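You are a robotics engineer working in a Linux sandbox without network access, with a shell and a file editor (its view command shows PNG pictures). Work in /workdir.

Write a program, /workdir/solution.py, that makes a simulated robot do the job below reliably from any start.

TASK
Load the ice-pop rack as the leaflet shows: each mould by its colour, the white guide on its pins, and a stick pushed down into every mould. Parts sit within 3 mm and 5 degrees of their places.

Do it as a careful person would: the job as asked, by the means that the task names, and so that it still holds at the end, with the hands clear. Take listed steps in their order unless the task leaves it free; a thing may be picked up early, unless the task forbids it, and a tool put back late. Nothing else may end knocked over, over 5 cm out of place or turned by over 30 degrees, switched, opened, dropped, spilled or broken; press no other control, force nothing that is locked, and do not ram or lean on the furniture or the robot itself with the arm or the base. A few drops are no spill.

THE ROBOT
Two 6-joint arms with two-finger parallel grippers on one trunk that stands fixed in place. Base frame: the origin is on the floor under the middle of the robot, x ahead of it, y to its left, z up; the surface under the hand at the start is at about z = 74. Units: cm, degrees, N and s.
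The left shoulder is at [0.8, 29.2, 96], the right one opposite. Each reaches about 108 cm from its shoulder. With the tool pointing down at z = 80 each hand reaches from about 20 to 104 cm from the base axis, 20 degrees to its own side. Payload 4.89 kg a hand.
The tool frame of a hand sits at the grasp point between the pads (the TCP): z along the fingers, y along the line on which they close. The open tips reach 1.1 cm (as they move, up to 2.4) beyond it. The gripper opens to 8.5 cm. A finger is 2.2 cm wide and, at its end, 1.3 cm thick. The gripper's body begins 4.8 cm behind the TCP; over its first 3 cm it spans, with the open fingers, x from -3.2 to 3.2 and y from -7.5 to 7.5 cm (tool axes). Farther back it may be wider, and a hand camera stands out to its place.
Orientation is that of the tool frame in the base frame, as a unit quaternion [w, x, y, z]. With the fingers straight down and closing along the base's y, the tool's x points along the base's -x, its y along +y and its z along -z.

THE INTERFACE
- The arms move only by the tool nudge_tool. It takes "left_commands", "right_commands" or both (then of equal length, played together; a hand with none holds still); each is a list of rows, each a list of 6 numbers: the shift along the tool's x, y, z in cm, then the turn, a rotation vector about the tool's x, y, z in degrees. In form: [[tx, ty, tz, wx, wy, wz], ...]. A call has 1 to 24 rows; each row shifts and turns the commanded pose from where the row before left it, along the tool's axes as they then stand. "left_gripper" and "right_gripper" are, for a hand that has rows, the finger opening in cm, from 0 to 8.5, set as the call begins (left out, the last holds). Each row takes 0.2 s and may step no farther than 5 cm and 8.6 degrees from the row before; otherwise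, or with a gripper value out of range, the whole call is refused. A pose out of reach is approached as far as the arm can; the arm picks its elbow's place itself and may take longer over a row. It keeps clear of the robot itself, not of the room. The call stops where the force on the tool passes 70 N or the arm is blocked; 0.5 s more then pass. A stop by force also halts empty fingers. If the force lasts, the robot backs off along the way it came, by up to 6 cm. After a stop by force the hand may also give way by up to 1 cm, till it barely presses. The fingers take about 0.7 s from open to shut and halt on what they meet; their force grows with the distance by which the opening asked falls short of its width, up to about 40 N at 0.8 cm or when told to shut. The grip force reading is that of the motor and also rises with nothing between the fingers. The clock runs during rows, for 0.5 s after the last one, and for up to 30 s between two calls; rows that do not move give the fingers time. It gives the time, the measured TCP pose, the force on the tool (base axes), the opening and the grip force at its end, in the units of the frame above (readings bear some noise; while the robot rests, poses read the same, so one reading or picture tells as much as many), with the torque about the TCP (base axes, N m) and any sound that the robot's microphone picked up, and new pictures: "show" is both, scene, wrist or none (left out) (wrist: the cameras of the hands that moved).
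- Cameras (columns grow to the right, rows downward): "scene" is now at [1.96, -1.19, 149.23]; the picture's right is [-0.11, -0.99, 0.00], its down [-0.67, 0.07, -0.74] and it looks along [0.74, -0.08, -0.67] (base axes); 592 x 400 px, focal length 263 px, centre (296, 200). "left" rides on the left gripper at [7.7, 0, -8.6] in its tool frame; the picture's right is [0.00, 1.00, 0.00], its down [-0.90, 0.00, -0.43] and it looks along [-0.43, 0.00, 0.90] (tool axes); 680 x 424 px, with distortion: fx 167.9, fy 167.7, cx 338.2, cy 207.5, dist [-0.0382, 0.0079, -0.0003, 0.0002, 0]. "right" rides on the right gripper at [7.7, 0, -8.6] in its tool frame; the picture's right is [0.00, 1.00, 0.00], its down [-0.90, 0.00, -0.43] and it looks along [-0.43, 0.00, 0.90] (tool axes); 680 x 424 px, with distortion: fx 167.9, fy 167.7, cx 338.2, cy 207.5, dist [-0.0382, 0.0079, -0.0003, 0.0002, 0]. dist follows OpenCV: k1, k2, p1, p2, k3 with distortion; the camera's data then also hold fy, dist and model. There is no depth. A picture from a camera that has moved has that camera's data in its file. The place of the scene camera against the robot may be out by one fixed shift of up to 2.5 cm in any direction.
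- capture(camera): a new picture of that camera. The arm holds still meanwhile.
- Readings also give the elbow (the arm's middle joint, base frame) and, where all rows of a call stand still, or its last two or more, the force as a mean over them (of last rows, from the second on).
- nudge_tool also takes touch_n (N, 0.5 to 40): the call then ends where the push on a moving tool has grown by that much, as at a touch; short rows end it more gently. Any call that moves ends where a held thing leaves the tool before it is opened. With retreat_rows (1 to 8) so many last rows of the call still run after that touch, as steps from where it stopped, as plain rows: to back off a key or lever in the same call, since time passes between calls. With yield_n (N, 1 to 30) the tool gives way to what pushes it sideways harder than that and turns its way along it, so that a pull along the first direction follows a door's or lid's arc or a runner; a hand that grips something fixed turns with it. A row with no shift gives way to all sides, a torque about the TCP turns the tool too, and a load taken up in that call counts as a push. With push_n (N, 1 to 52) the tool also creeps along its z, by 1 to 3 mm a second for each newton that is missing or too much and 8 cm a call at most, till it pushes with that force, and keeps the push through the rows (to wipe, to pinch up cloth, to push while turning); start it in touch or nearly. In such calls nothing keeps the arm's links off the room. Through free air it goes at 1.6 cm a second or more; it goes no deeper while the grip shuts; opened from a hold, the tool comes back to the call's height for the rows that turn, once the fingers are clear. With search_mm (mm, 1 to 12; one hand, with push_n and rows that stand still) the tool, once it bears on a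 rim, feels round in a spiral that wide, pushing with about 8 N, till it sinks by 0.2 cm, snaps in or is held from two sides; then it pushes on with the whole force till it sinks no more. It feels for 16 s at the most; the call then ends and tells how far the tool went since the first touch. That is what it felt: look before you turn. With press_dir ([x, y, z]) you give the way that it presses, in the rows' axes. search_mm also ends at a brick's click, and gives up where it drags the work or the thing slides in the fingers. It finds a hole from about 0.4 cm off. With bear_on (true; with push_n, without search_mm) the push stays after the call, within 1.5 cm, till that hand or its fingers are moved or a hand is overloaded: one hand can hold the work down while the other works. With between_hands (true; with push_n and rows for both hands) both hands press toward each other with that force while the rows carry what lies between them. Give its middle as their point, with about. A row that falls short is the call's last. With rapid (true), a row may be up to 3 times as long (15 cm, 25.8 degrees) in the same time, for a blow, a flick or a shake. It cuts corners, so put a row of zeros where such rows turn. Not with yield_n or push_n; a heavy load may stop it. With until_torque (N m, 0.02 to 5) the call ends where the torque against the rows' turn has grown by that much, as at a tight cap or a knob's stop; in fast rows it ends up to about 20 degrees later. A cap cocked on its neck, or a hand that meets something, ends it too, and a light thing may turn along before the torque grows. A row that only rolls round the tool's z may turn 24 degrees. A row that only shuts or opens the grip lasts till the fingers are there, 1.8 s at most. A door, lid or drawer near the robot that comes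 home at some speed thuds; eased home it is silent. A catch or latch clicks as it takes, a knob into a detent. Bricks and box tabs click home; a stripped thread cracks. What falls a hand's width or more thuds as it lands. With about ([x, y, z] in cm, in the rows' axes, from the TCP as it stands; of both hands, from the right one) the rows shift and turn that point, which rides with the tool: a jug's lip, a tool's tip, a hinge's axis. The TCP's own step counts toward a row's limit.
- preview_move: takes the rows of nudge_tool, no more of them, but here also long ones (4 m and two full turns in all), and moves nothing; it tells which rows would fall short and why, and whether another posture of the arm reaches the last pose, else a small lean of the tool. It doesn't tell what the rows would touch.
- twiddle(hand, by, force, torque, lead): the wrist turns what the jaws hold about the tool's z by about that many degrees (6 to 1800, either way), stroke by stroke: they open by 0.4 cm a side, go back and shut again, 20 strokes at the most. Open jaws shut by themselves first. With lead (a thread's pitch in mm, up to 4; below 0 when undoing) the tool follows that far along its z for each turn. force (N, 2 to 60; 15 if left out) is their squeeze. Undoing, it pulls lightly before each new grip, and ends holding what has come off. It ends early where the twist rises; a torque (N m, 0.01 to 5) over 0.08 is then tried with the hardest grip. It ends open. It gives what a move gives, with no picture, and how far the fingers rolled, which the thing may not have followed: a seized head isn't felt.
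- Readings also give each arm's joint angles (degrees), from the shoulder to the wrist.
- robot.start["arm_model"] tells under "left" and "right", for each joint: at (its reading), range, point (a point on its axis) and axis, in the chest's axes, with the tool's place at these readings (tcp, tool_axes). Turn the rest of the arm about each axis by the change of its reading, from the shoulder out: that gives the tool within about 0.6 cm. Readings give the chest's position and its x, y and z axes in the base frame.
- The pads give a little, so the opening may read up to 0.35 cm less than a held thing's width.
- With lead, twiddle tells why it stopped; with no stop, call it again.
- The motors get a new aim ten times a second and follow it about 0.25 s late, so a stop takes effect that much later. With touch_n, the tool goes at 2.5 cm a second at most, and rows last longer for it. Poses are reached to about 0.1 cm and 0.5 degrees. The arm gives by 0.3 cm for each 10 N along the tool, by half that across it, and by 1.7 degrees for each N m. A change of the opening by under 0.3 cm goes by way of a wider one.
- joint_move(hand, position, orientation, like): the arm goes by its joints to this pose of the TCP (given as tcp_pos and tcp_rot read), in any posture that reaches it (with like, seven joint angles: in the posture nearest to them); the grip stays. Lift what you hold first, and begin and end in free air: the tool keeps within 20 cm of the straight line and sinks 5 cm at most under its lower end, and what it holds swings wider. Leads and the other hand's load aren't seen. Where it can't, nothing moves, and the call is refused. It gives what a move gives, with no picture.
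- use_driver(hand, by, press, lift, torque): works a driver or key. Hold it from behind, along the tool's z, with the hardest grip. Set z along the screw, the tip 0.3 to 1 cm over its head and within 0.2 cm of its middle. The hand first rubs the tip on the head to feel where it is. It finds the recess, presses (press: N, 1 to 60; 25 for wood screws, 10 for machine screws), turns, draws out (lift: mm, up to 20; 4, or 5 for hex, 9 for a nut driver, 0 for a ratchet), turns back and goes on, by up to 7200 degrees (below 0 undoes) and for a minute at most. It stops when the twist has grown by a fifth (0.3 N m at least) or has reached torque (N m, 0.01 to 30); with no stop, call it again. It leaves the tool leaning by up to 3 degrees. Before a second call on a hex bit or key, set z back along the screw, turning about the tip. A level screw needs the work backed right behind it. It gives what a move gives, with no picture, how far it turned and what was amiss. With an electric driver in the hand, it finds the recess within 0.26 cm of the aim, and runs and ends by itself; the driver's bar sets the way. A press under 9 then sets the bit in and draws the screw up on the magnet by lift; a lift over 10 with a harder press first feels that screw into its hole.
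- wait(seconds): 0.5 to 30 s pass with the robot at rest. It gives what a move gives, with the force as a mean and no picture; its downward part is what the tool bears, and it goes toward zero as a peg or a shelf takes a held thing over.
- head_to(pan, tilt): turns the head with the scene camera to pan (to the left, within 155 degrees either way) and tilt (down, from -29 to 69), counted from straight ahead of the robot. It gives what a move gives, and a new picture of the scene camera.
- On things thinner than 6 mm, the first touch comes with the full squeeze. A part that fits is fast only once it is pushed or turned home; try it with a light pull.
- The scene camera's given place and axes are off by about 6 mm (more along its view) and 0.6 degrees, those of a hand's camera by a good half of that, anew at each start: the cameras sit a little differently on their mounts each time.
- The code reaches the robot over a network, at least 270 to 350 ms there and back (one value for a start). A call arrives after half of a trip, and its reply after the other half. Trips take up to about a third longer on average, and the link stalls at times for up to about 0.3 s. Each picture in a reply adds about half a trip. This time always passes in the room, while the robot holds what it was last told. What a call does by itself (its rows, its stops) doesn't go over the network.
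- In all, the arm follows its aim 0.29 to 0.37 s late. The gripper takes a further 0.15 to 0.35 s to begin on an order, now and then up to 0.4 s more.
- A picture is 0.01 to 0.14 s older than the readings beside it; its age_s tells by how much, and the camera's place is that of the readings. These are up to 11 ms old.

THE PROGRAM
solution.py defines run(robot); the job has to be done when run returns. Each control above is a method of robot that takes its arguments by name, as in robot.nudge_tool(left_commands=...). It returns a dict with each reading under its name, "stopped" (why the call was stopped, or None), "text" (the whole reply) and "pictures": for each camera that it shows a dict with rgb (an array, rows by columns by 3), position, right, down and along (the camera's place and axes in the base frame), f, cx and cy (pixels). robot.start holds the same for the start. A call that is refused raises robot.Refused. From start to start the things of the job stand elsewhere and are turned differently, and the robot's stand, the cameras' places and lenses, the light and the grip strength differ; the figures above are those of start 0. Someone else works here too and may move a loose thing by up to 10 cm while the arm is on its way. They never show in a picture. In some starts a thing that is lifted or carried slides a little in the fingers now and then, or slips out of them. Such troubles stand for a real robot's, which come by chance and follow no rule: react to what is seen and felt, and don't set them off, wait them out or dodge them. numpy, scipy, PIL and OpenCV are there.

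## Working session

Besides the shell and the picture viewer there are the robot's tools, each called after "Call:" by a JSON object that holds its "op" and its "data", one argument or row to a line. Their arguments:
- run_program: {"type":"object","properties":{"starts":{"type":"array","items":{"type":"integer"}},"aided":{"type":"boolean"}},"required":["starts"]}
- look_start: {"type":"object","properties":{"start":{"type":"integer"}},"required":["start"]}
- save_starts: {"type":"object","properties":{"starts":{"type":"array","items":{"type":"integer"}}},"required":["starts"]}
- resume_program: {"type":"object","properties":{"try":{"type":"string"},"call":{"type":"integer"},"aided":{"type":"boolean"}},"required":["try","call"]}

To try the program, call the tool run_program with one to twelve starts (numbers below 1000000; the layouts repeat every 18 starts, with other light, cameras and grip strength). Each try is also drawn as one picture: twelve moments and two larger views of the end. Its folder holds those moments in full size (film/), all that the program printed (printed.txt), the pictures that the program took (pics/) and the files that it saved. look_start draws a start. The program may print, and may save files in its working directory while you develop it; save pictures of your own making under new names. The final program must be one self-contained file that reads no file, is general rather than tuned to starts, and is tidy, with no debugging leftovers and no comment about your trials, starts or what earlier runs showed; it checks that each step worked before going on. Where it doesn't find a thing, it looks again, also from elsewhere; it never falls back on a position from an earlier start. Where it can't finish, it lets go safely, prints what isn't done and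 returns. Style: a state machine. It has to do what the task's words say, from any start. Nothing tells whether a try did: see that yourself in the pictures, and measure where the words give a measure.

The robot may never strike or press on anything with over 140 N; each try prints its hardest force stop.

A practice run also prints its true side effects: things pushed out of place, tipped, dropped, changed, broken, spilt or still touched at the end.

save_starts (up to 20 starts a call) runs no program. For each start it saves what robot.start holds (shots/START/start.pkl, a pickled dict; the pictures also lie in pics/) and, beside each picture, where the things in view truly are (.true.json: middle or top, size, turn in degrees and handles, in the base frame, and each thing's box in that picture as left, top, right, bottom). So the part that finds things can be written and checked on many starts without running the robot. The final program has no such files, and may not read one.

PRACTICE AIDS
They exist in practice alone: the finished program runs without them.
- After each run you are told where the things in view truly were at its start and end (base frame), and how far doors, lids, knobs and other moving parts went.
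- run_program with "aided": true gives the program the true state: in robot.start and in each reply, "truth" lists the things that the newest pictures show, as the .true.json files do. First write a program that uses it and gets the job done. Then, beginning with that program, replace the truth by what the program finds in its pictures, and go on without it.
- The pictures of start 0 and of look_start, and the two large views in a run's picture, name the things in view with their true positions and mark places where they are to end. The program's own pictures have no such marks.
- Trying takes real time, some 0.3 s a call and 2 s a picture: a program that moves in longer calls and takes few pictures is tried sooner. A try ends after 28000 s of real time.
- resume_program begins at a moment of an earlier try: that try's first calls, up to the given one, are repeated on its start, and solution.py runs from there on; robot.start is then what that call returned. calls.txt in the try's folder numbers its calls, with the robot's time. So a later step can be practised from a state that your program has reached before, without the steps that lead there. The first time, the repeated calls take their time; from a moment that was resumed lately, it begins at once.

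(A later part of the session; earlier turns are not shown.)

Call:
{"op": "run_program", "data": {
  "starts": [84,85,86,87,88,89,90,91],
  "aided": true
}}

```text
start 84: the program ran to its end; ended at 1169 s after 244 calls; force stops 0; side effects: pop hibiscus on the floor; picture: runs/021_start84/film.png
truly, at the start (base frame, cm): ice-pop rack middle [67.5, -26.2, 79.9], turned -89.0 degrees; mamey mould middle [74.2, -2.1, 79.2], turned -90.0 degrees; mamey mould middle [57.1, 1.7, 78.7], turned 19.0 degrees; lime mould middle [74.2, -7.3, 79.2], turned -90.0 degrees; lime mould middle [57.6, 9.6, 78.7], turned 123.0 degrees; hibiscus mould middle [74.2, 3.1, 79.2], turned -90.0 degrees; hibiscus mould middle [57.6, -7.4, 78.7], turned -70.0 degrees; pineapple mould middle [80.0, 16.2, 78.7], turned 17.0 degrees; pineapple mould middle [66.2, -2.1, 79.2], turned -90.0 degrees; slotted stick guide middle [85.0, -27.0, 75.7], turned -90.0 degrees; ice-pop stick middle [61.3, -48.0, 80.4], turned -100.0 degrees; ice-pop stick middle [66.2, -49.2, 80.4], turned -100.0 degrees; ice-pop stick middle [60.7, -51.6, 80.4], turned -100.0 degrees; ice-pop stick middle [65.6, -52.7, 80.4], turned -100.0 degrees; ice-pop stick middle [60.0, -55.1, 80.4], turned -100.0 degrees; ice-pop stick middle [64.9, -56.3, 80.4], turned -100.0 degrees
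truly, at the end (base frame, cm): ice-pop rack middle [67.5, -26.2, 79.9], turned -89.0 degrees; mamey mould middle [70.7, -17.9, 79.4], turned -89.0 degrees; mamey mould middle [64.0, -17.9, 79.4], turned -89.0 degrees; lime mould middle [70.8, -23.3, 79.4], turned -89.0 degrees; lime mould middle [64.1, -23.4, 79.4], turned 91.0 degrees; hibiscus mould middle [71.0, -28.9, 79.4], turned -89.0 degrees; hibiscus mould middle [37.2, 3.9, 1.1], turned -79.0 degrees; pineapple mould middle [80.0, 16.2, 78.7], turned 17.0 degrees; pineapple mould middle [71.2, -34.4, 79.5], turned -89.0 degrees; slotted stick guide middle [85.0, -27.0, 75.7], turned -90.0 degrees; ice-pop stick middle [61.3, -48.0, 80.4], turned -100.0 degrees; ice-pop stick middle [60.7, -51.6, 80.4], turned -100.0 degrees; ice-pop stick middle [59.4, -58.7, 80.4], turned -100.0 degrees; ice-pop stick middle [64.3, -59.6, 80.4], turned -100.0 degrees; leaflet middle [109.1, 45.0, 87.3], turned -90.0 degrees; plunger middle [83.2, 30.0, 82.2], turned -90.0 degrees
RESULT m@26:ok m@162:FAIL gave up mould at 244 calls 244

start 85: the program ran to its end; ended at 2080 s after 579 calls; force stops 0; side effects: none; picture: runs/021_start85/film.png
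truly, at the start (base frame, cm): ice-pop rack middle [66.3, -21.1, 79.9], turned -96.0 degrees; mamey mould middle [76.1, 2.7, 79.2], turned -91.0 degrees; mamey mould middle [68.2, 8.0, 79.2], turned -91.0 degrees; lime mould middle [76.0, -2.5, 79.2], turned -91.0 degrees; lime mould middle [63.5, 24.8, 78.7], turned -117.0 degrees; hibiscus mould middle [76.2, 7.9, 79.2], turned -91.0 degrees; hibiscus mould middle [57.8, -2.6, 78.7], turned -80.0 degrees; pineapple mould middle [84.1, 19.7, 78.7], turned 95.0 degrees; pineapple mould middle [68.1, 2.8, 79.2], turned -91.0 degrees; slotted stick guide middle [86.8, -26.4, 75.7], turned -95.0 degrees; ice-pop stick middle [62.9, -45.4, 80.4], turned -73.0 degrees; ice-pop stick middle [67.8, -44.2, 80.4], turned -73.0 degrees; ice-pop stick middle [64.0, -48.9, 80.4], turned -73.0 degrees; ice-pop stick middle [68.9, -47.6, 80.4], turned -73.0 degrees; ice-pop stick middle [65.1, -52.3, 80.4], turned -73.0 degrees; ice-pop stick middle [69.9, -51.0, 80.4], turned -73.0 degrees
truly, at the end (base frame, cm): ice-pop rack middle [66.3, -21.1, 79.9], turned -96.0 degrees; mamey mould middle [63.8, -12.5, 79.4], turned -96.0 degrees; lime mould middle [63.2, -18.1, 79.4], turned -96.0 degrees; hibiscus mould middle [62.6, -23.5, 79.4], turned -96.0 degrees; pineapple mould middle [62.1, -29.0, 79.4], turned -95.0 degrees; slotted stick guide middle [66.3, -21.0, 85.9], turned -96.0 degrees; ice-pop stick middle [70.6, -13.1, 83.7], turned 84.0 degrees; ice-pop stick middle [70.0, -18.7, 83.7], turned 84.0 degrees; ice-pop stick middle [69.4, -24.1, 83.7], turned 85.0 degrees; ice-pop stick middle [68.8, -29.5, 83.7], turned -96.0 degrees; ice-pop stick middle [62.7, -23.4, 83.7], turned 85.0 degrees; ice-pop stick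 middle [62.1, -28.9, 83.7], turned -96.0 degrees; ice-pop stick middle [63.8, -12.5, 83.7], turned 89.0 degrees; ice-pop stick middle [63.2, -18.0, 83.7], turned -96.0 degrees; cross handle middle [61.7, 50.0, 74.9], turned -90.0 degrees; guide cap middle [64.2, 36.0, 75.4], turned -90.0 degrees
RESULT m@81:ok m@170:ok s@293:ok s@394:ok s@544:ok calls 579

start 86: the program ran to its end; ended at 766 s after 188 calls; force stops 0; side effects: none; picture: runs/021_start86/film.png
truly, at the start (base frame, cm): ice-pop rack middle [86.4, -17.5, 79.9], turned -94.0 degrees; mamey mould middle [95.4, 6.6, 79.2], turned -94.0 degrees; mamey mould middle [87.8, 12.4, 79.2], turned -94.0 degrees; lime mould middle [95.0, 1.5, 79.2], turned -94.0 degrees; lime mould middle [78.2, 17.8, 78.7], turned -102.0 degrees; hibiscus mould middle [95.7, 11.8, 79.2], turned -94.0 degrees; hibiscus mould middle [87.0, 2.1, 79.2], turned -94.0 degrees; pineapple mould middle [86.4, 27.1, 78.7], turned -116.0 degrees; pineapple mould middle [78.0, 11.7, 78.7], turned -134.0 degrees; slotted stick guide middle [105.0, -18.1, 75.7], turned -87.0 degrees; ice-pop stick middle [82.8, -41.9, 80.4], turned -53.0 degrees; ice-pop stick middle [86.9, -39.1, 80.4], turned -53.0 degrees; ice-pop stick middle [84.9, -44.8, 80.4], turned -53.0 degrees; ice-pop stick middle [89.1, -42.0, 80.4], turned -53.0 degrees; ice-pop stick middle [87.1, -47.6, 80.4], turned -53.0 degrees; ice-pop stick middle [91.2, -44.8, 80.4], turned -53.0 degrees
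truly, at the end (base frame, cm): ice-pop rack middle [86.4, -17.5, 79.9], turned -94.0 degrees; mamey mould middle [97.2, -4.1, 77.1], turned 87.0 degrees; mamey mould middle [83.5, -9.1, 79.4], turned -94.0 degrees; lime mould middle [83.3, -14.4, 79.4], turned -95.0 degrees; lime mould middle [89.9, -15.0, 79.4], turned -94.0 degrees; hibiscus mould middle [82.8, -20.0, 79.4], turned -94.0 degrees; hibiscus mould middle [89.4, -25.9, 81.1], turned -91.0 degrees; pineapple mould middle [86.4, 27.1, 78.7], turned -116.0 degrees; pineapple mould middle [82.4, -25.5, 79.4], turned -94.0 degrees; slotted stick guide middle [105.0, -18.1, 75.7], turned -87.0 degrees; ice-pop stick middle [82.8, -41.9, 80.4], turned -53.0 degrees; ice-pop stick middle [86.9, -39.1, 80.4], turned -53.0 degrees; ice-pop stick middle [84.9, -44.8, 80.4], turned -53.0 degrees; ice-pop stick middle [89.1, -42.0, 80.4], turned -53.0 degrees; ice-pop stick middle [87.1, -47.6, 80.4], turned -53.0 degrees; ice-pop stick middle [91.2, -44.8, 80.4], turned -53.0 degrees
RESULT m@80:FAIL m@122:FAIL gave up mould at 188 calls 188

start 87: the program ran to its end; ended at 3467 s after 871 calls; force stops 0; side effects: none; picture: runs/021_start87/film.png
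truly, at the start (base frame, cm): ice-pop rack middle [73.0, -13.6, 79.9], turned -93.0 degrees; mamey mould middle [83.7, 10.4, 79.2], turned -97.0 degrees; mamey mould middle [62.8, 19.2, 78.7], turned 167.0 degrees; lime mould middle [83.0, 5.2, 79.2], turned -97.0 degrees; lime mould middle [68.1, 33.1, 78.7], turned -43.0 degrees; hibiscus mould middle [84.3, 15.6, 79.2], turned -97.0 degrees; hibiscus mould middle [75.1, 6.2, 79.2], turned -97.0 degrees; pineapple mould middle [76.5, 34.7, 78.7], turned -124.0 degrees; pineapple mould middle [66.7, 8.8, 78.7], turned -29.0 degrees; slotted stick guide middle [91.4, -15.4, 75.7], turned 84.0 degrees; ice-pop stick middle [63.9, -35.5, 80.4], turned -82.0 degrees; ice-pop stick middle [68.9, -35.0, 80.4], turned -82.0 degrees; ice-pop stick middle [64.4, -39.1, 80.4], turned -82.0 degrees; ice-pop stick middle [69.4, -38.6, 80.4], turned -82.0 degrees; ice-pop stick middle [64.9, -42.7, 80.4], turned -82.0 degrees; ice-pop stick middle [69.9, -42.2, 80.4], turned -82.0 degrees
truly, at the end (base frame, cm): ice-pop rack middle [73.1, -13.6, 79.9], turned -93.0 degrees; mamey mould middle [70.1, -5.2, 79.4], turned -93.0 degrees; lime mould middle [69.8, -10.6, 79.4], turned 87.0 degrees; hibiscus mould middle [69.5, -16.1, 79.4], turned -93.0 degrees; pineapple mould middle [69.3, -21.6, 79.4], turned 87.0 degrees; slotted stick guide middle [73.1, -13.6, 85.9], turned -93.0 degrees; ice-pop stick middle [76.3, -16.6, 83.7], turned -93.0 degrees; ice-pop stick middle [76.0, -22.0, 83.7], turned -93.0 degrees; ice-pop stick middle [77.0, -5.5, 83.7], turned 87.0 degrees; ice-pop stick middle [76.6, -11.0, 83.7], turned -93.0 degrees; ice-pop stick middle [65.2, -26.5, 74.1], turned 12.0 degrees; ice-pop stick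 middle [69.2, -21.6, 83.7], turned -93.0 degrees; ice-pop stick middle [69.9, -10.7, 83.7], turned -93.0 degrees; ice-pop stick middle [69.5, -16.2, 83.7], turned 87.0 degrees; mould holder middle [80.0, 13.5, 75.6], turned -97.0 degrees; stick holder middle [67.3, -40.7, 76.1], turned -82.0 degrees
RESULT m@78:ok m@192:ok g@403:ok s@443:ok s@634:ok s@711:FAIL calls 871

start 88: the program ran to its end; ended at 706 s after 197 calls; force stops 0; side effects: pop pineapple on the floor; picture: runs/021_start88/film.png
truly, at the start (base frame, cm): ice-pop rack middle [76.5, -12.2, 79.9], turned -88.0 degrees; mamey mould middle [84.9, 12.4, 79.2], turned -90.0 degrees; mamey mould middle [77.0, 17.6, 79.2], turned -90.0 degrees; lime mould middle [84.9, 7.2, 79.2], turned -90.0 degrees; lime mould middle [80.1, 31.4, 78.7], turned -139.0 degrees; hibiscus mould middle [85.0, 17.6, 79.2], turned -90.0 degrees; hibiscus mould middle [68.3, 8.2, 78.7], turned -161.0 degrees; pineapple mould middle [94.8, 20.5, 78.7], turned -12.0 degrees; pineapple mould middle [69.0, 15.0, 78.7], turned 89.0 degrees; slotted stick guide middle [95.0, -12.0, 75.7], turned -90.0 degrees; ice-pop stick middle [79.7, -29.4, 80.4], turned -89.0 degrees; ice-pop stick middle [84.7, -29.6, 80.4], turned -89.0 degrees; ice-pop stick middle [79.8, -33.0, 80.4], turned -89.0 degrees; ice-pop stick middle [84.8, -33.2, 80.4], turned -89.0 degrees; ice-pop stick middle [79.9, -36.6, 80.4], turned -89.0 degrees; ice-pop stick middle [84.9, -36.8, 80.4], turned -89.0 degrees
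truly, at the end (base frame, cm): ice-pop rack middle [76.5, -12.2, 79.9], turned -88.0 degrees; mamey mould middle [72.9, -4.1, 79.4], turned -88.0 degrees; mamey mould middle [79.6, -3.9, 79.4], turned -88.0 degrees; lime mould middle [79.7, -9.2, 79.5], turned -88.0 degrees; lime mould middle [73.0, -9.5, 79.4], turned -88.0 degrees; hibiscus mould middle [73.2, -15.1, 79.4], turned -88.0 degrees; hibiscus mould middle [80.1, -14.8, 79.4], turned -88.0 degrees; pineapple mould middle [90.2, 0.7, 75.7], turned -8.0 degrees; pineapple mould middle [47.4, 13.6, 1.1], turned -171.0 degrees; slotted stick guide middle [95.0, -12.0, 75.7], turned -90.0 degrees; ice-pop stick middle [79.7, -29.4, 80.4], turned -89.0 degrees; ice-pop stick middle [84.7, -29.6, 80.4], turned -89.0 degrees; ice-pop stick middle [79.8, -33.0, 80.4], turned -89.0 degrees; ice-pop stick middle [84.8, -33.2, 80.4], turned -89.0 degrees; ice-pop stick middle [79.9, -36.6, 80.4], turned -89.0 degrees; ice-pop stick middle [84.9, -36.8, 80.4], turned -89.0 degrees
RESULT m@143:FAIL m@185:FAIL gave up mould at 197 calls 197

start 89: the program ran to its end; ended at 2665 s after 628 calls; force stops 0; side effects: none; picture: runs/021_start89/film.png
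truly, at the start (base frame, cm): ice-pop rack middle [77.3, -12.6, 79.9], turned -95.0 degrees; mamey mould middle [86.9, 12.4, 79.2], turned -89.0 degrees; mamey mould middle [78.7, 17.4, 79.2], turned -89.0 degrees; lime mould middle [87.0, 7.2, 79.2], turned -89.0 degrees; lime mould middle [70.1, 24.4, 78.7], turned -54.0 degrees; hibiscus mould middle [86.7, 17.6, 79.2], turned -89.0 degrees; hibiscus mould middle [68.7, 6.2, 78.7], turned 139.0 degrees; pineapple mould middle [94.6, 32.0, 78.7], turned 130.0 degrees; pineapple mould middle [78.9, 12.2, 79.2], turned -89.0 degrees; slotted stick guide middle [95.0, -13.7, 75.7], turned -92.0 degrees; ice-pop stick middle [77.8, -31.0, 80.4], turned -85.0 degrees; ice-pop stick middle [82.8, -30.8, 80.4], turned -85.0 degrees; ice-pop stick middle [78.1, -34.6, 80.4], turned -85.0 degrees; ice-pop stick middle [83.1, -34.4, 80.4], turned -85.0 degrees; ice-pop stick middle [78.5, -38.2, 80.4], turned -85.0 degrees; ice-pop stick middle [83.5, -38.0, 80.4], turned -85.0 degrees
truly, at the end (base frame, cm): ice-pop rack middle [77.3, -12.6, 79.9], turned -95.0 degrees; mamey mould middle [74.7, -4.2, 79.4], turned -95.0 degrees; lime mould middle [74.2, -9.7, 79.4], turned -95.0 degrees; hibiscus mould middle [73.7, -15.0, 79.4], turned -94.0 degrees; slotted stick guide middle [77.2, -12.6, 85.9], turned 85.0 degrees; leaflet middle [115.8, -16.2, 87.3], turned -94.0 degrees; mould holder middle [82.8, 14.9, 75.6], turned -89.0 degrees
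RESULT m@42:ok m@96:ok g@275:ok s@311:FAIL s@371:ok s@514:FAIL calls 628

start 90: the program ran to its end; ended at 3759 s after 876 calls; force stops 0; side effects: none; picture: runs/021_start90/film.png
truly, at the start (base frame, cm): ice-pop rack middle [76.9, -21.3, 79.9], turned -88.0 degrees; mamey mould middle [94.5, 9.3, 78.7], turned 17.0 degrees; mamey mould middle [73.7, 8.4, 79.2], turned -90.0 degrees; lime mould middle [99.6, -2.2, 78.7], turned 76.0 degrees; lime mould middle [70.3, 24.2, 78.7], turned -65.0 degrees; hibiscus mould middle [81.7, 8.4, 79.2], turned -90.0 degrees; hibiscus mould middle [73.6, -2.0, 79.2], turned -90.0 degrees; pineapple mould middle [88.1, 15.1, 78.7], turned -105.0 degrees; pineapple mould middle [73.6, 3.2, 79.2], turned -90.0 degrees; slotted stick guide middle [94.7, -20.0, 75.7], turned -90.0 degrees; ice-pop stick middle [75.4, -42.0, 80.4], turned -87.0 degrees; ice-pop stick middle [80.4, -41.9, 80.4], turned -87.0 degrees; ice-pop stick middle [75.6, -45.6, 80.4], turned -87.0 degrees; ice-pop stick middle [80.6, -45.5, 80.4], turned -87.0 degrees; ice-pop stick middle [75.8, -49.2, 80.4], turned -87.0 degrees; ice-pop stick middle [80.8, -49.1, 80.4], turned -87.0 degrees
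truly, at the end (base frame, cm): ice-pop rack middle [76.9, -21.3, 79.9], turned -88.0 degrees; mamey mould middle [73.2, -13.2, 79.4], turned 93.0 degrees; lime mould middle [73.4, -18.7, 79.4], turned 93.0 degrees; hibiscus mould middle [73.5, -24.3, 79.4], turned -87.0 degrees; pineapple mould middle [73.9, -29.8, 79.4], turned -88.0 degrees; slotted stick guide middle [76.8, -21.4, 85.9], turned -88.0 degrees; ice-pop stick middle [74.7, -36.1, 76.7], turned -86.0 degrees; ice-pop stick middle [80.1, -18.4, 83.7], turned 92.0 degrees; ice-pop stick middle [80.3, -24.0, 83.7], turned -88.0 degrees; ice-pop stick middle [80.6, -29.5, 83.7], turned -87.0 degrees; ice-pop stick middle [87.9, -34.1, 74.1], turned 8.0 degrees; ice-pop stick middle [79.9, -13.0, 83.7], turned -87.0 degrees; ice-pop stick middle [73.8, -29.7, 83.7], turned -88.0 degrees; ice-pop stick middle [77.1, -12.2, 85.3], turned 178.0 degrees; mould holder middle [77.8, 6.1, 75.6], turned -91.0 degrees; stick holder middle [78.2, -47.5, 76.1], turned -86.0 degrees
RESULT m@44:ok m@271:ok g@367:ok s@442:FAIL s@516:FAIL s@694:FAIL calls 876

start 91: the program ran to its end; ended at 747 s after 209 calls; force stops 0; side effects: pop mamey on the floor; picture: runs/021_start91/film.png
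truly, at the start (base frame, cm): ice-pop rack middle [75.8, -21.6, 79.9], turned -84.0 degrees; mamey mould middle [84.2, 2.9, 79.2], turned -90.0 degrees; mamey mould middle [69.2, 6.7, 78.7], turned -4.0 degrees; lime mould middle [84.2, -2.3, 79.2], turned -90.0 degrees; lime mould middle [74.5, 19.7, 78.7], turned -36.0 degrees; hibiscus mould middle [84.2, 8.1, 79.2], turned -90.0 degrees; hibiscus mould middle [76.2, -2.3, 79.2], turned -90.0 degrees; pineapple mould middle [84.2, 13.3, 79.2], turned -90.0 degrees; pineapple mould middle [68.3, 0.8, 78.7], turned -90.0 degrees; slotted stick guide middle [97.8, -26.0, 75.7], turned -78.0 degrees; ice-pop stick middle [75.2, -45.8, 80.4], turned -93.0 degrees; ice-pop stick middle [80.1, -46.2, 80.4], turned -93.0 degrees; ice-pop stick middle [75.0, -49.4, 80.4], turned -93.0 degrees; ice-pop stick middle [80.0, -49.8, 80.4], turned -93.0 degrees; ice-pop stick middle [74.8, -53.0, 80.4], turned -93.0 degrees; ice-pop stick middle [79.8, -53.4, 80.4], turned -93.0 degrees
truly, at the end (base frame, cm): ice-pop rack middle [75.8, -21.6, 79.9], turned -84.0 degrees; mamey mould middle [78.2, -13.1, 79.4], turned -84.0 degrees; mamey mould middle [25.2, 4.9, 2.4], turned 7.0 degrees; lime mould middle [78.9, -18.4, 79.4], turned -84.0 degrees; lime mould middle [72.0, -19.3, 79.4], turned -83.0 degrees; hibiscus mould middle [72.6, -24.8, 79.4], turned -84.0 degrees; hibiscus mould middle [79.5, -23.9, 79.4], turned -84.0 degrees; pineapple mould middle [80.0, -29.3, 79.4], turned -83.0 degrees; pineapple mould middle [68.6, -2.6, 75.1], turned -85.0 degrees; slotted stick guide middle [97.8, -26.0, 75.7], turned -78.0 degrees; ice-pop stick middle [75.2, -45.8, 80.4], turned -93.0 degrees; ice-pop stick middle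 [80.1, -46.2, 80.4], turned -93.0 degrees; ice-pop stick middle [75.0, -49.4, 80.4], turned -93.0 degrees; ice-pop stick middle [80.0, -49.8, 80.4], turned -93.0 degrees; ice-pop stick middle [74.8, -53.0, 80.4], turned -93.0 degrees; ice-pop stick middle [79.8, -53.4, 80.4], turned -93.0 degrees
RESULT m@25:FAIL m@160:FAIL gave up mould at 209 calls 209
```

```bash
cd /workdir; ls; wc -l src/*; cat tr.sh build.sh
```

```text
build.sh
cases.pkl
dev
dev.py
drops.py
ev.py
explore1.py
fallen_mould0.pkl
fallen_mould1.pkl
fallen_stick0.pkl
fallen_stick1.pkl
jumps.py
lay.py
load.py
lt.py
pics
rl.py
runs
sh.py
shots
slides.py
solution.py
src
start0
stick_axes.pkl
sub.py
t1.py
t10.py
t11.py
t12.py
t13.py
t14.py
t15.py
t16.py
t17.py
t18.py
t19.py
t2.py
t20.py
t21.py
t22.py
t23.py
t24.py
t25.py
t26.py
t27.py
t3.py
t30.py
t31.py
t32.py
t33.py
t34.py
t35.py
t36.py
t37.py
t38.py
t39.py
t4.py
t40.py
t41.py
t42.py
t43.py
t44.py
t45.py
t46.py
t47.py
t5.py
t6.py
t7.py
t8.py
t9.py
tplan.py
tplan2.py
tr.sh
up.py
xlib.py
   199 src/10_geometry.py
    94 src/20_arm.py
    97 src/30_view.py
   287 src/32_edges.py
    43 src/34_table.py
   139 src/35_fallen.py
    26 src/35_sticks.py
   260 src/36_world.py
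   438 src/40_plan.py
    87 src/50_rig.py
    57 src/52_body.py
   379 src/60_job.py
  2106 total
#!/bin/bash
# tr.sh RUN a b : trace lines between calls a and b, short
awk -v a=$2 -v b=$3 '{n=substr($1,2)+0} n>=a && n<=b' runs/$1/trace.txt | grep -v -E "press |track (rack|stick|holder) True|APPROACH -> GRASP|CARRY -> INSERT|GRASP -> CARRY|RELEASE -> CHOOSE|CHOOSE -> SEARCH" | sed -E 's/ d\[[^]]*\]//g; s/ +/ /g; s/cpu //' | cut -c1-${4:-190}
#!/bin/bash
# build.sh [dev files...]: solution.py = src/*.py (+ dev files)
cd /workdir; cat src/*.py "$@" > solution.py; python3 -c "import ast;ast.parse(open('solution.py').read())" && wc -l solution.py
```

```bash
cd /workdir; cat src/60_job.py
```

```text
# ------------------------------------------------------------------------------- the job

OVERVIEWS = [(hand, Pose((x, y, 104), tool_axes(0, 0))) for hand, y in (("left", 20), ("right", -20)) for x in (64, 86)]
SIDE_VIEWS = [(hand, Pose((x, y, 100), tool_axes(0, tilt)))
              for hand, y in (("right", -32), ("right", 0), ("left", 6), ("left", 34)) for x, tilt in ((72, 0), (90, 20))]
ROUND_ABOUT = (70, 0, -70)
TRIAL_OFFSETS = [(0, 0), (0, 0), (0.3, 0), (-0.3, 0), (0, 0.25), (0, -0.25)]
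MOST_SETBACKS = 30
GUARD = 8.0               # N that end a descent through what should be free air
GIVE = 0.015              # cm that the arm gives for each N across the tool


class State(Enum):
    SURVEY = "survey"
    CHOOSE = "choose"
    APPROACH = "approach"
    GRASP = "grasp"
    DRAG = "drag"
    CARRY = "carry"
    INSERT = "insert"
    RELEASE = "release"
    TURN_BACK = "turn_back"
    LET_GO = "let_go"
    SEARCH = "search"
    INSPECT = "inspect"
    LEAVE = "leave"
    DONE = "done"


class Job:
    """The state machine: each state is a method that returns the next state."""

    def __init__(self, robot):
        self.world = World()
        self.body = Body(robot, self.world)
        self.rig, self.planner = self.body.rig, self.body.planner
        self.transfer = None
        self.setbacks = 0
        self.sought = set()

    def run(self):
        state = State.SURVEY
        while state is not State.DONE:
            state = getattr(self, state.value)()

    def setback(self, trouble, state):
        print(trouble)
        self.setbacks += 1
        return state if self.setbacks < MOST_SETBACKS else State.LEAVE

    def elsewhere(self, stations):
        """The stations, moved aside once there were setbacks, so that no look is the same as before."""
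        aside = turn_z(100 * self.setbacks) @ (4, 0, 0) * (self.setbacks > 0)
        return [(hand, pose.shifted(aside)) for hand, pose in stations]

    # ---- shorthands for the transfer in hand

    @property
    def thing(self):
        return self.transfer.thing

    @property
    def hand(self):
        return self.transfer.grasp.hand

    @property
    def how(self):
        return HANDLING[self.thing.kind]

    def loaded(self):
        return self.transfer is not None and bool(self.body.load(self.hand))

    def holding(self):
        return self.rig.grips(self.hand, self.transfer.grasp.width)

    def withdraw(self, up=UP, **options):
        return self.rig.rise(self.hand, self.transfer.grasp.carry, up, **options)

    def foot_height(self):
        return (self.rig.pose(self.hand) @ self.thing.local).p[2] - TABLE_Z

    def in_place(self, tool, slack, least=0.5):
        """Whether the newest picture shows the thing where that pose of the tool grips it; else draw back."""
        thing, grasp = self.thing, self.transfer.grasp
        there = self.world.track(thing, self.body.view(self.hand), least)
        if there is not False and math.dist(grasp.on(thing.pose).p, tool.p) < slack:
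            return True
        self.withdraw(grasp.way(thing.pose))
        if there is False:
            self.world.forget(thing.root)
        return False

    def missed(self):
        """Draw back from a thing that couldn't be taken; it is sought anew, with what it stands in."""
        thing = self.thing
        self.withdraw(self.transfer.grasp.way(thing.pose))
        self.planner.blame(self.transfer)
        self.world.forget(thing.root if thing.root is not thing and len(self.planner.blamed[thing]) % 2 else thing)
        return self.setback(f"The {thing.name} wasn't gripped.", State.CHOOSE)

    def lost(self):
        self.thing.put(self.rig.pose(self.hand) @ self.thing.local)
        self.world.forget(self.thing)
        self.withdraw()
        return self.setback(f"The {self.thing.name} left the fingers.", State.CHOOSE)

    # ---- the states

    def survey(self):
        """Find all parts, the cameras' mounts, the colours and the free parts of the table."""
        world, body = self.world, self.body
        views = body.views_from(self.elsewhere(OVERVIEWS))
        if not world.find_missing(views):
            views += body.views_from(self.elsewhere(SIDE_VIEWS))
            world.find_missing(views)
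        world.table = Table(views, world.things())
        if world.rack.pose is not None:
            views += body.views_of(world.rack.pose(TOP["rack"] * UP), ["right"], ROUND_ABOUT)
        for thing in (world.guide, world.holder):
            views += body.views_of(thing.pose.p, ["right"], distance=28) if thing.pose else []
        if world.moulds:
            middle = np.mean([mould.pose(TOP["mould"] * UP) for mould in world.moulds], 0)
            views += body.views_of(middle, ["left"], ROUND_ABOUT, distance=21)
        world.calibrate(views, list(body.cameras.values()))
        if not world.find_missing(views):
            self.setbacks += MOST_SETBACKS // 4
            return self.setback("Not all parts were found.", State.SURVEY)
        world.read_colours(views)
        world.table = Table(views, world.things())
        return State.CHOOSE

    def choose(self):
        """Plan the next transfer, in the leaflet's order."""
        steps = self.world.steps_left()
        if self.world.missing.keys() - self.sought:
            return State.SEARCH
        if self.world.rack.pose is None:
            return State.LEAVE
        if self.loaded():
            return State.CARRY
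        if not steps:
            return State.INSPECT
        self.transfer = self.planner.plan(steps)
        if self.transfer:
            return State.APPROACH
        for thing in steps[0]:
            self.world.forget(thing.root)
        self.sought.clear()
        self.setbacks += MOST_SETBACKS // 3
        return self.setback(f"No way was found to move the {steps[0][0].name}.", State.CHOOSE)

    def approach(self):
        """Bring the open hand over the thing and down, looking each time whether it is still there."""
        thing, grasp = self.thing, self.transfer.grasp
        planned = thing.pose
        if not self.body.travel(self.hand, grasp.over(planned), grasp.opening, look=True):
            self.planner.blame(self.transfer)
            return self.setback(f"The hand didn't get to the {thing.name}.", State.CHOOSE)
        if self.in_place(grasp.on(planned), 1.0):
            tool = grasp.on(thing.pose).shifted(self.how.look * grasp.way(thing.pose))
            if not self.rig.move(self.hand, tool, step=2.0, rest=2, touch=GUARD, look=True):
                return self.missed()
            if self.in_place(grasp.on(planned), 1.0):
                return State.GRASP
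        return self.setback(f"The {thing.name} isn't where it was.", State.CHOOSE)

    def grasp(self):
        """Close on the thing and lift it."""
        thing, grasp, hand = self.thing, self.transfer.grasp, self.hand
        tool, up, origin = grasp.on(thing.pose), grasp.way(thing.pose), (thing.local, thing.carrier)
        if not self.reach(tool, up):
            return self.missed()
        if not grasp.width:
            return State.DRAG
        if not self.in_place(tool, 0.5, least=0.3):
            return self.setback(f"The {thing.name} isn't where it was.", State.CHOOSE)
        miss = self.rig.pose(hand).inverse()(tool.p)
        self.rig.set_fingers(hand, 0.0)
        if self.holding():
            thing.local, thing.carrier = grasp.tool.inverse().shifted(miss * [1, 0, 1]), self.body.grippers[hand]
            if self.lift(tool.p[2] + 1.2, up) and self.lift(grasp.carry, up):
                return State.CARRY
            if not self.holding():
                return self.lost()
            self.rig.move(hand, tool, step=1.0, touch=4.0)
            thing.local, thing.carrier = origin
        self.rig.set_fingers(hand, grasp.opening)
        return self.missed()

    def reach(self, tool, up):
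        """Bring the open fingers round the thing; round one that lies, on till they touch what it lies on."""
        hand, depths = self.hand, np.linspace(0, self.how.look - 1.0, 11)
        self.rig.move(hand, tool.shifted(depths[-1] * up))
        free = self.rig.sink(hand, depths[1:], 4.0, up)
        if not self.transfer.grasp.low:
            return free and self.rig.move(hand, tool, rest=2, look=True)
        if free:
            self.rig.sink(hand, np.arange(0.1, 1.25, 0.1), 2.0, up)
        return (self.rig.pose(hand).p - tool.p) @ up < 0.4

    def lift(self, height, up):
        """Lift the thing; False where it stays behind or something else comes along with it."""
        self.rig.rise(self.hand, height, up, rest=5)
        return self.holding() and -self.rig.force(self.hand)[2] < self.how.weight + 1.2

    def drag(self):
        """Press on the thing with the shut fingers and draw it along; then it is sought anew."""
        thing, goal = self.thing, self.transfer.goal
        pressing = self.rig.aim[self.hand].raised(-0.15)
        self.rig.move(self.hand, pressing, rest=2)
        self.rig.move(self.hand, pressing.shifted(goal.pose.p - thing.pose.p), step=0.5, touch=GUARD)
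        self.withdraw()
        self.planner.blame(self.transfer)
        thing.put(goal.pose)
        self.world.forget(thing)
        return self.setback(f"The {thing.name} had to be dragged.", State.CHOOSE)

    def carry(self):
        """Bring the thing near its goal and measure both; once more where it had moved in the fingers."""
        for _ in range(3):
            arrived = self.body.travel(self.hand, self.planner.lookout(self.transfer), look=True)
            if not self.holding():
                return self.lost()
            if not arrived:
                return self.setback(f"The {self.thing.name} didn't get to its goal.", State.TURN_BACK)
            foot, trouble = self.thing.local.p, self.take_sight()
            if trouble or math.dist(foot, self.thing.local.p) < 0.8:
                return trouble or State.INSERT
        return State.INSERT

    def take_sight(self):
        """Measure the thing in the fingers and what it goes into; gives the next state where that has gone."""
        view, grasp, target = self.body.view(self.hand), self.transfer.grasp, self.transfer.goal.carrier
        if self.thing.kind != "stick":
            self.world.track_held(self.thing, view, grasp)
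        elif target is self.world.rack:
            self.world.track_tip(self.thing, view, grasp)
        if target and self.world.track(target, view) is False:
            self.withdraw()
            self.world.forget(target)
            return self.setback(f"The {target.name} isn't where it was.", State.CHOOSE)
        return None

    def insert(self):
        """Lower the thing till it stands at its goal; where it meets something sooner, draw back and try anew."""
        thing, hand, transfer = self.thing, self.hand, self.transfer
        hover, thin = transfer.entry + self.how.hover, thing.kind == "stick"
        self.rig.move(hand, transfer.tool_for(self.how.carry), step=3.0)
        free = self.rig.move(hand, transfer.tool_for(hover), step=2.0, rest=2, touch=GUARD, look=True)
        if not self.holding():
            return self.lost()
        if not free:
            self.withdraw()
            return self.setback(f"Something is in the way of the {thing.name}.", State.TURN_BACK)
        trouble = None if thin else self.take_sight()
        if trouble:
            return trouble
        self.rig.move(hand, transfer.tool_for(hover - 0.4, TRIAL_OFFSETS[transfer.tries]), rest=2)
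        self.lower()
        if not self.holding():
            return self.lost()
        height = self.foot_height()
        if height < transfer.seat + (2.2 if thin else 0.5):
            return State.RELEASE
        print(f"The {thing.name} stopped {height - transfer.seat:.1f} cm above its place.")
        if thin and 0.6 < abs(height - transfer.entry + 0.3) < 2.3:
            thing.local = thing.local @ Pose((transfer.entry - height) * UP)
        self.withdraw()
        transfer.tries += 1
        if transfer.tries < len(TRIAL_OFFSETS):
            return State.CARRY
        return self.setback(f"The {thing.name} didn't go into its place.", State.TURN_BACK)

    def lower(self):
        """Down till the thing bears on something, slowly where it enters and where it arrives."""
        seat, entry = self.transfer.seat, self.transfer.entry
        heights = [self.foot_height()]
        while heights[-1] > seat - 0.5:
            slow = entry - 1.2 < heights[-1] < entry + 1.0 or heights[-1] < seat + 1.1
            heights.append(heights[-1] - (0.15 if slow else 0.45))
        unloaded = self.rig.force(self.hand)
        for _ in range(6):
            depths = self.foot_height() - np.array(heights)
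            self.rig.sink(self.hand, depths[depths > 0.05], self.how.touch)
            if not self.holding() or self.press(unloaded) or self.foot_height() < seat - 0.9:
                return

    def press(self, unloaded):
        """A few small steps down that give way to sideways pushes; True where the thing bears."""
        push = np.zeros(3)
        for _ in range(4):
            self.rig.move(self.hand, self.rig.aim[self.hand].shifted(GIVE * push * [1, 1, 0] - 0.15 * UP), rest=3)
            push = self.rig.force(self.hand) - unloaded
            if push[2] > min(max(self.how.touch, 1.5 * math.hypot(*push[:2])), 3 * self.how.touch):
                return True
        return False

    def release(self):
        """Let go, draw back and see whether the thing stands where it should.

        A thing that wasn't felt to be home counts as loose, and so is put in once more.
        """
        thing, goal = self.thing, self.transfer.goal
        home = self.foot_height() < self.transfer.seat - self.transfer.short + 0.5
        self.rig.set_fingers(self.hand, self.transfer.grasp.opening)
        thing.put(goal.pose, goal.carrier if home else None)
        self.withdraw(rest=2, look=True)
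        if self.transfer.ends_lying or self.world.stands(thing, self.body.view(self.hand)) is False:
            self.world.forget(thing)
            return self.setback(f"The {thing.name} doesn't stand where it was let go.", State.CHOOSE)
        return State.CHOOSE if home else self.setback(f"The {thing.name} may not be home.", State.CHOOSE)

    def turn_back(self):
        """Choose a place to set the thing down, so that it can be taken another way."""
        self.planner.blame(self.transfer)
        back = self.planner.way_back(self.transfer) if self.transfer.goal.carrier is self.world.rack else None
        self.transfer = back or self.transfer
        return State.CARRY if back else State.LET_GO

    def let_go(self):
        """Lower the thing onto whatever is under it and open the fingers."""
        self.rig.sink(self.hand, np.arange(0.4, self.foot_height() + 0.8, 0.4), self.how.touch)
        self.rig.set_fingers(self.hand, self.transfer.grasp.opening)
        return self.lost()

    def search(self):
        """Look for a thing that has been moved or lost: round where it was, then all over the table."""
        world, body = self.world, self.body
        thing = min((thing for thing in world.missing if thing not in self.sought), key=lambda thing: thing.kind == "stick")
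        middle = world.missing[thing].p * [1, 1, 0] + (TABLE_Z + 4) * UP
        if (self.look_for(thing, body.views_round(middle, 13, 27, 30 * self.setbacks), middle, (20, 20))
                or self.look_for(thing, body.views_from(self.elsewhere(OVERVIEWS + SIDE_VIEWS)), WORK_MIDDLE, WORK_RADIUS)):
            del world.missing[thing]
            return State.CHOOSE
        self.sought.add(thing)
        return self.setback(f"The {thing.name} wasn't found again.", State.CHOOSE)

    def look_for(self, thing, views, middle, radius):
        """Seek the thing upright in the views; else guess how it has fallen, and see from closer by whether that is so."""
        if not views:
            return False
        if thing.kind != "stick" and self.world.find(thing, views, middle, radius):
            return True
        pose, close = self.world.guess(thing, views, middle, radius) if thing.kind in HANDLING else None, []
        for bearing in (45, 0) if pose else ():
            centre = pose(SIZE[thing.kind][2] / 2 * UP)
            close += self.body.views_round(centre, 10, 21, bearing)
            pose = self.world.guess(thing, close or views, centre, (8, 8))
            if self.world.accept(thing, pose, close or views):
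                return True
        return thing.kind == "stick" and self.world.find(thing, views)

    def inspect(self):
        """See that every stick stands in its slot; one that doesn't show from two sides is sought."""
        unseen = self.world.sticks
        for bearing in (0, 45):
            views = self.body.views_round(self.world.rack.pose(GUIDE_SEAT * UP), 14, 22, bearing)
            unseen = [stick for stick in self.world.sticks_not_seen(views) if stick in unseen] if views else []
            if not unseen:
                return State.LEAVE
        self.world.forget(unseen[0])
        self.setbacks += MOST_SETBACKS // 6
        return self.setback("A stick doesn't show in its slot.", State.CHOOSE)

    def leave(self):
        """Take the hands away and tell what isn't done."""
        if self.loaded():
            return State.LET_GO
        for hand in HANDS:
            self.body.park(hand)
        left = [thing.name for step in self.world.steps_left() for thing in step]
        print("Not in the rack: " + ", ".join(left) if left else "The rack is loaded.")
        return State.DONE


def run(robot):
    Job(robot).run()
```

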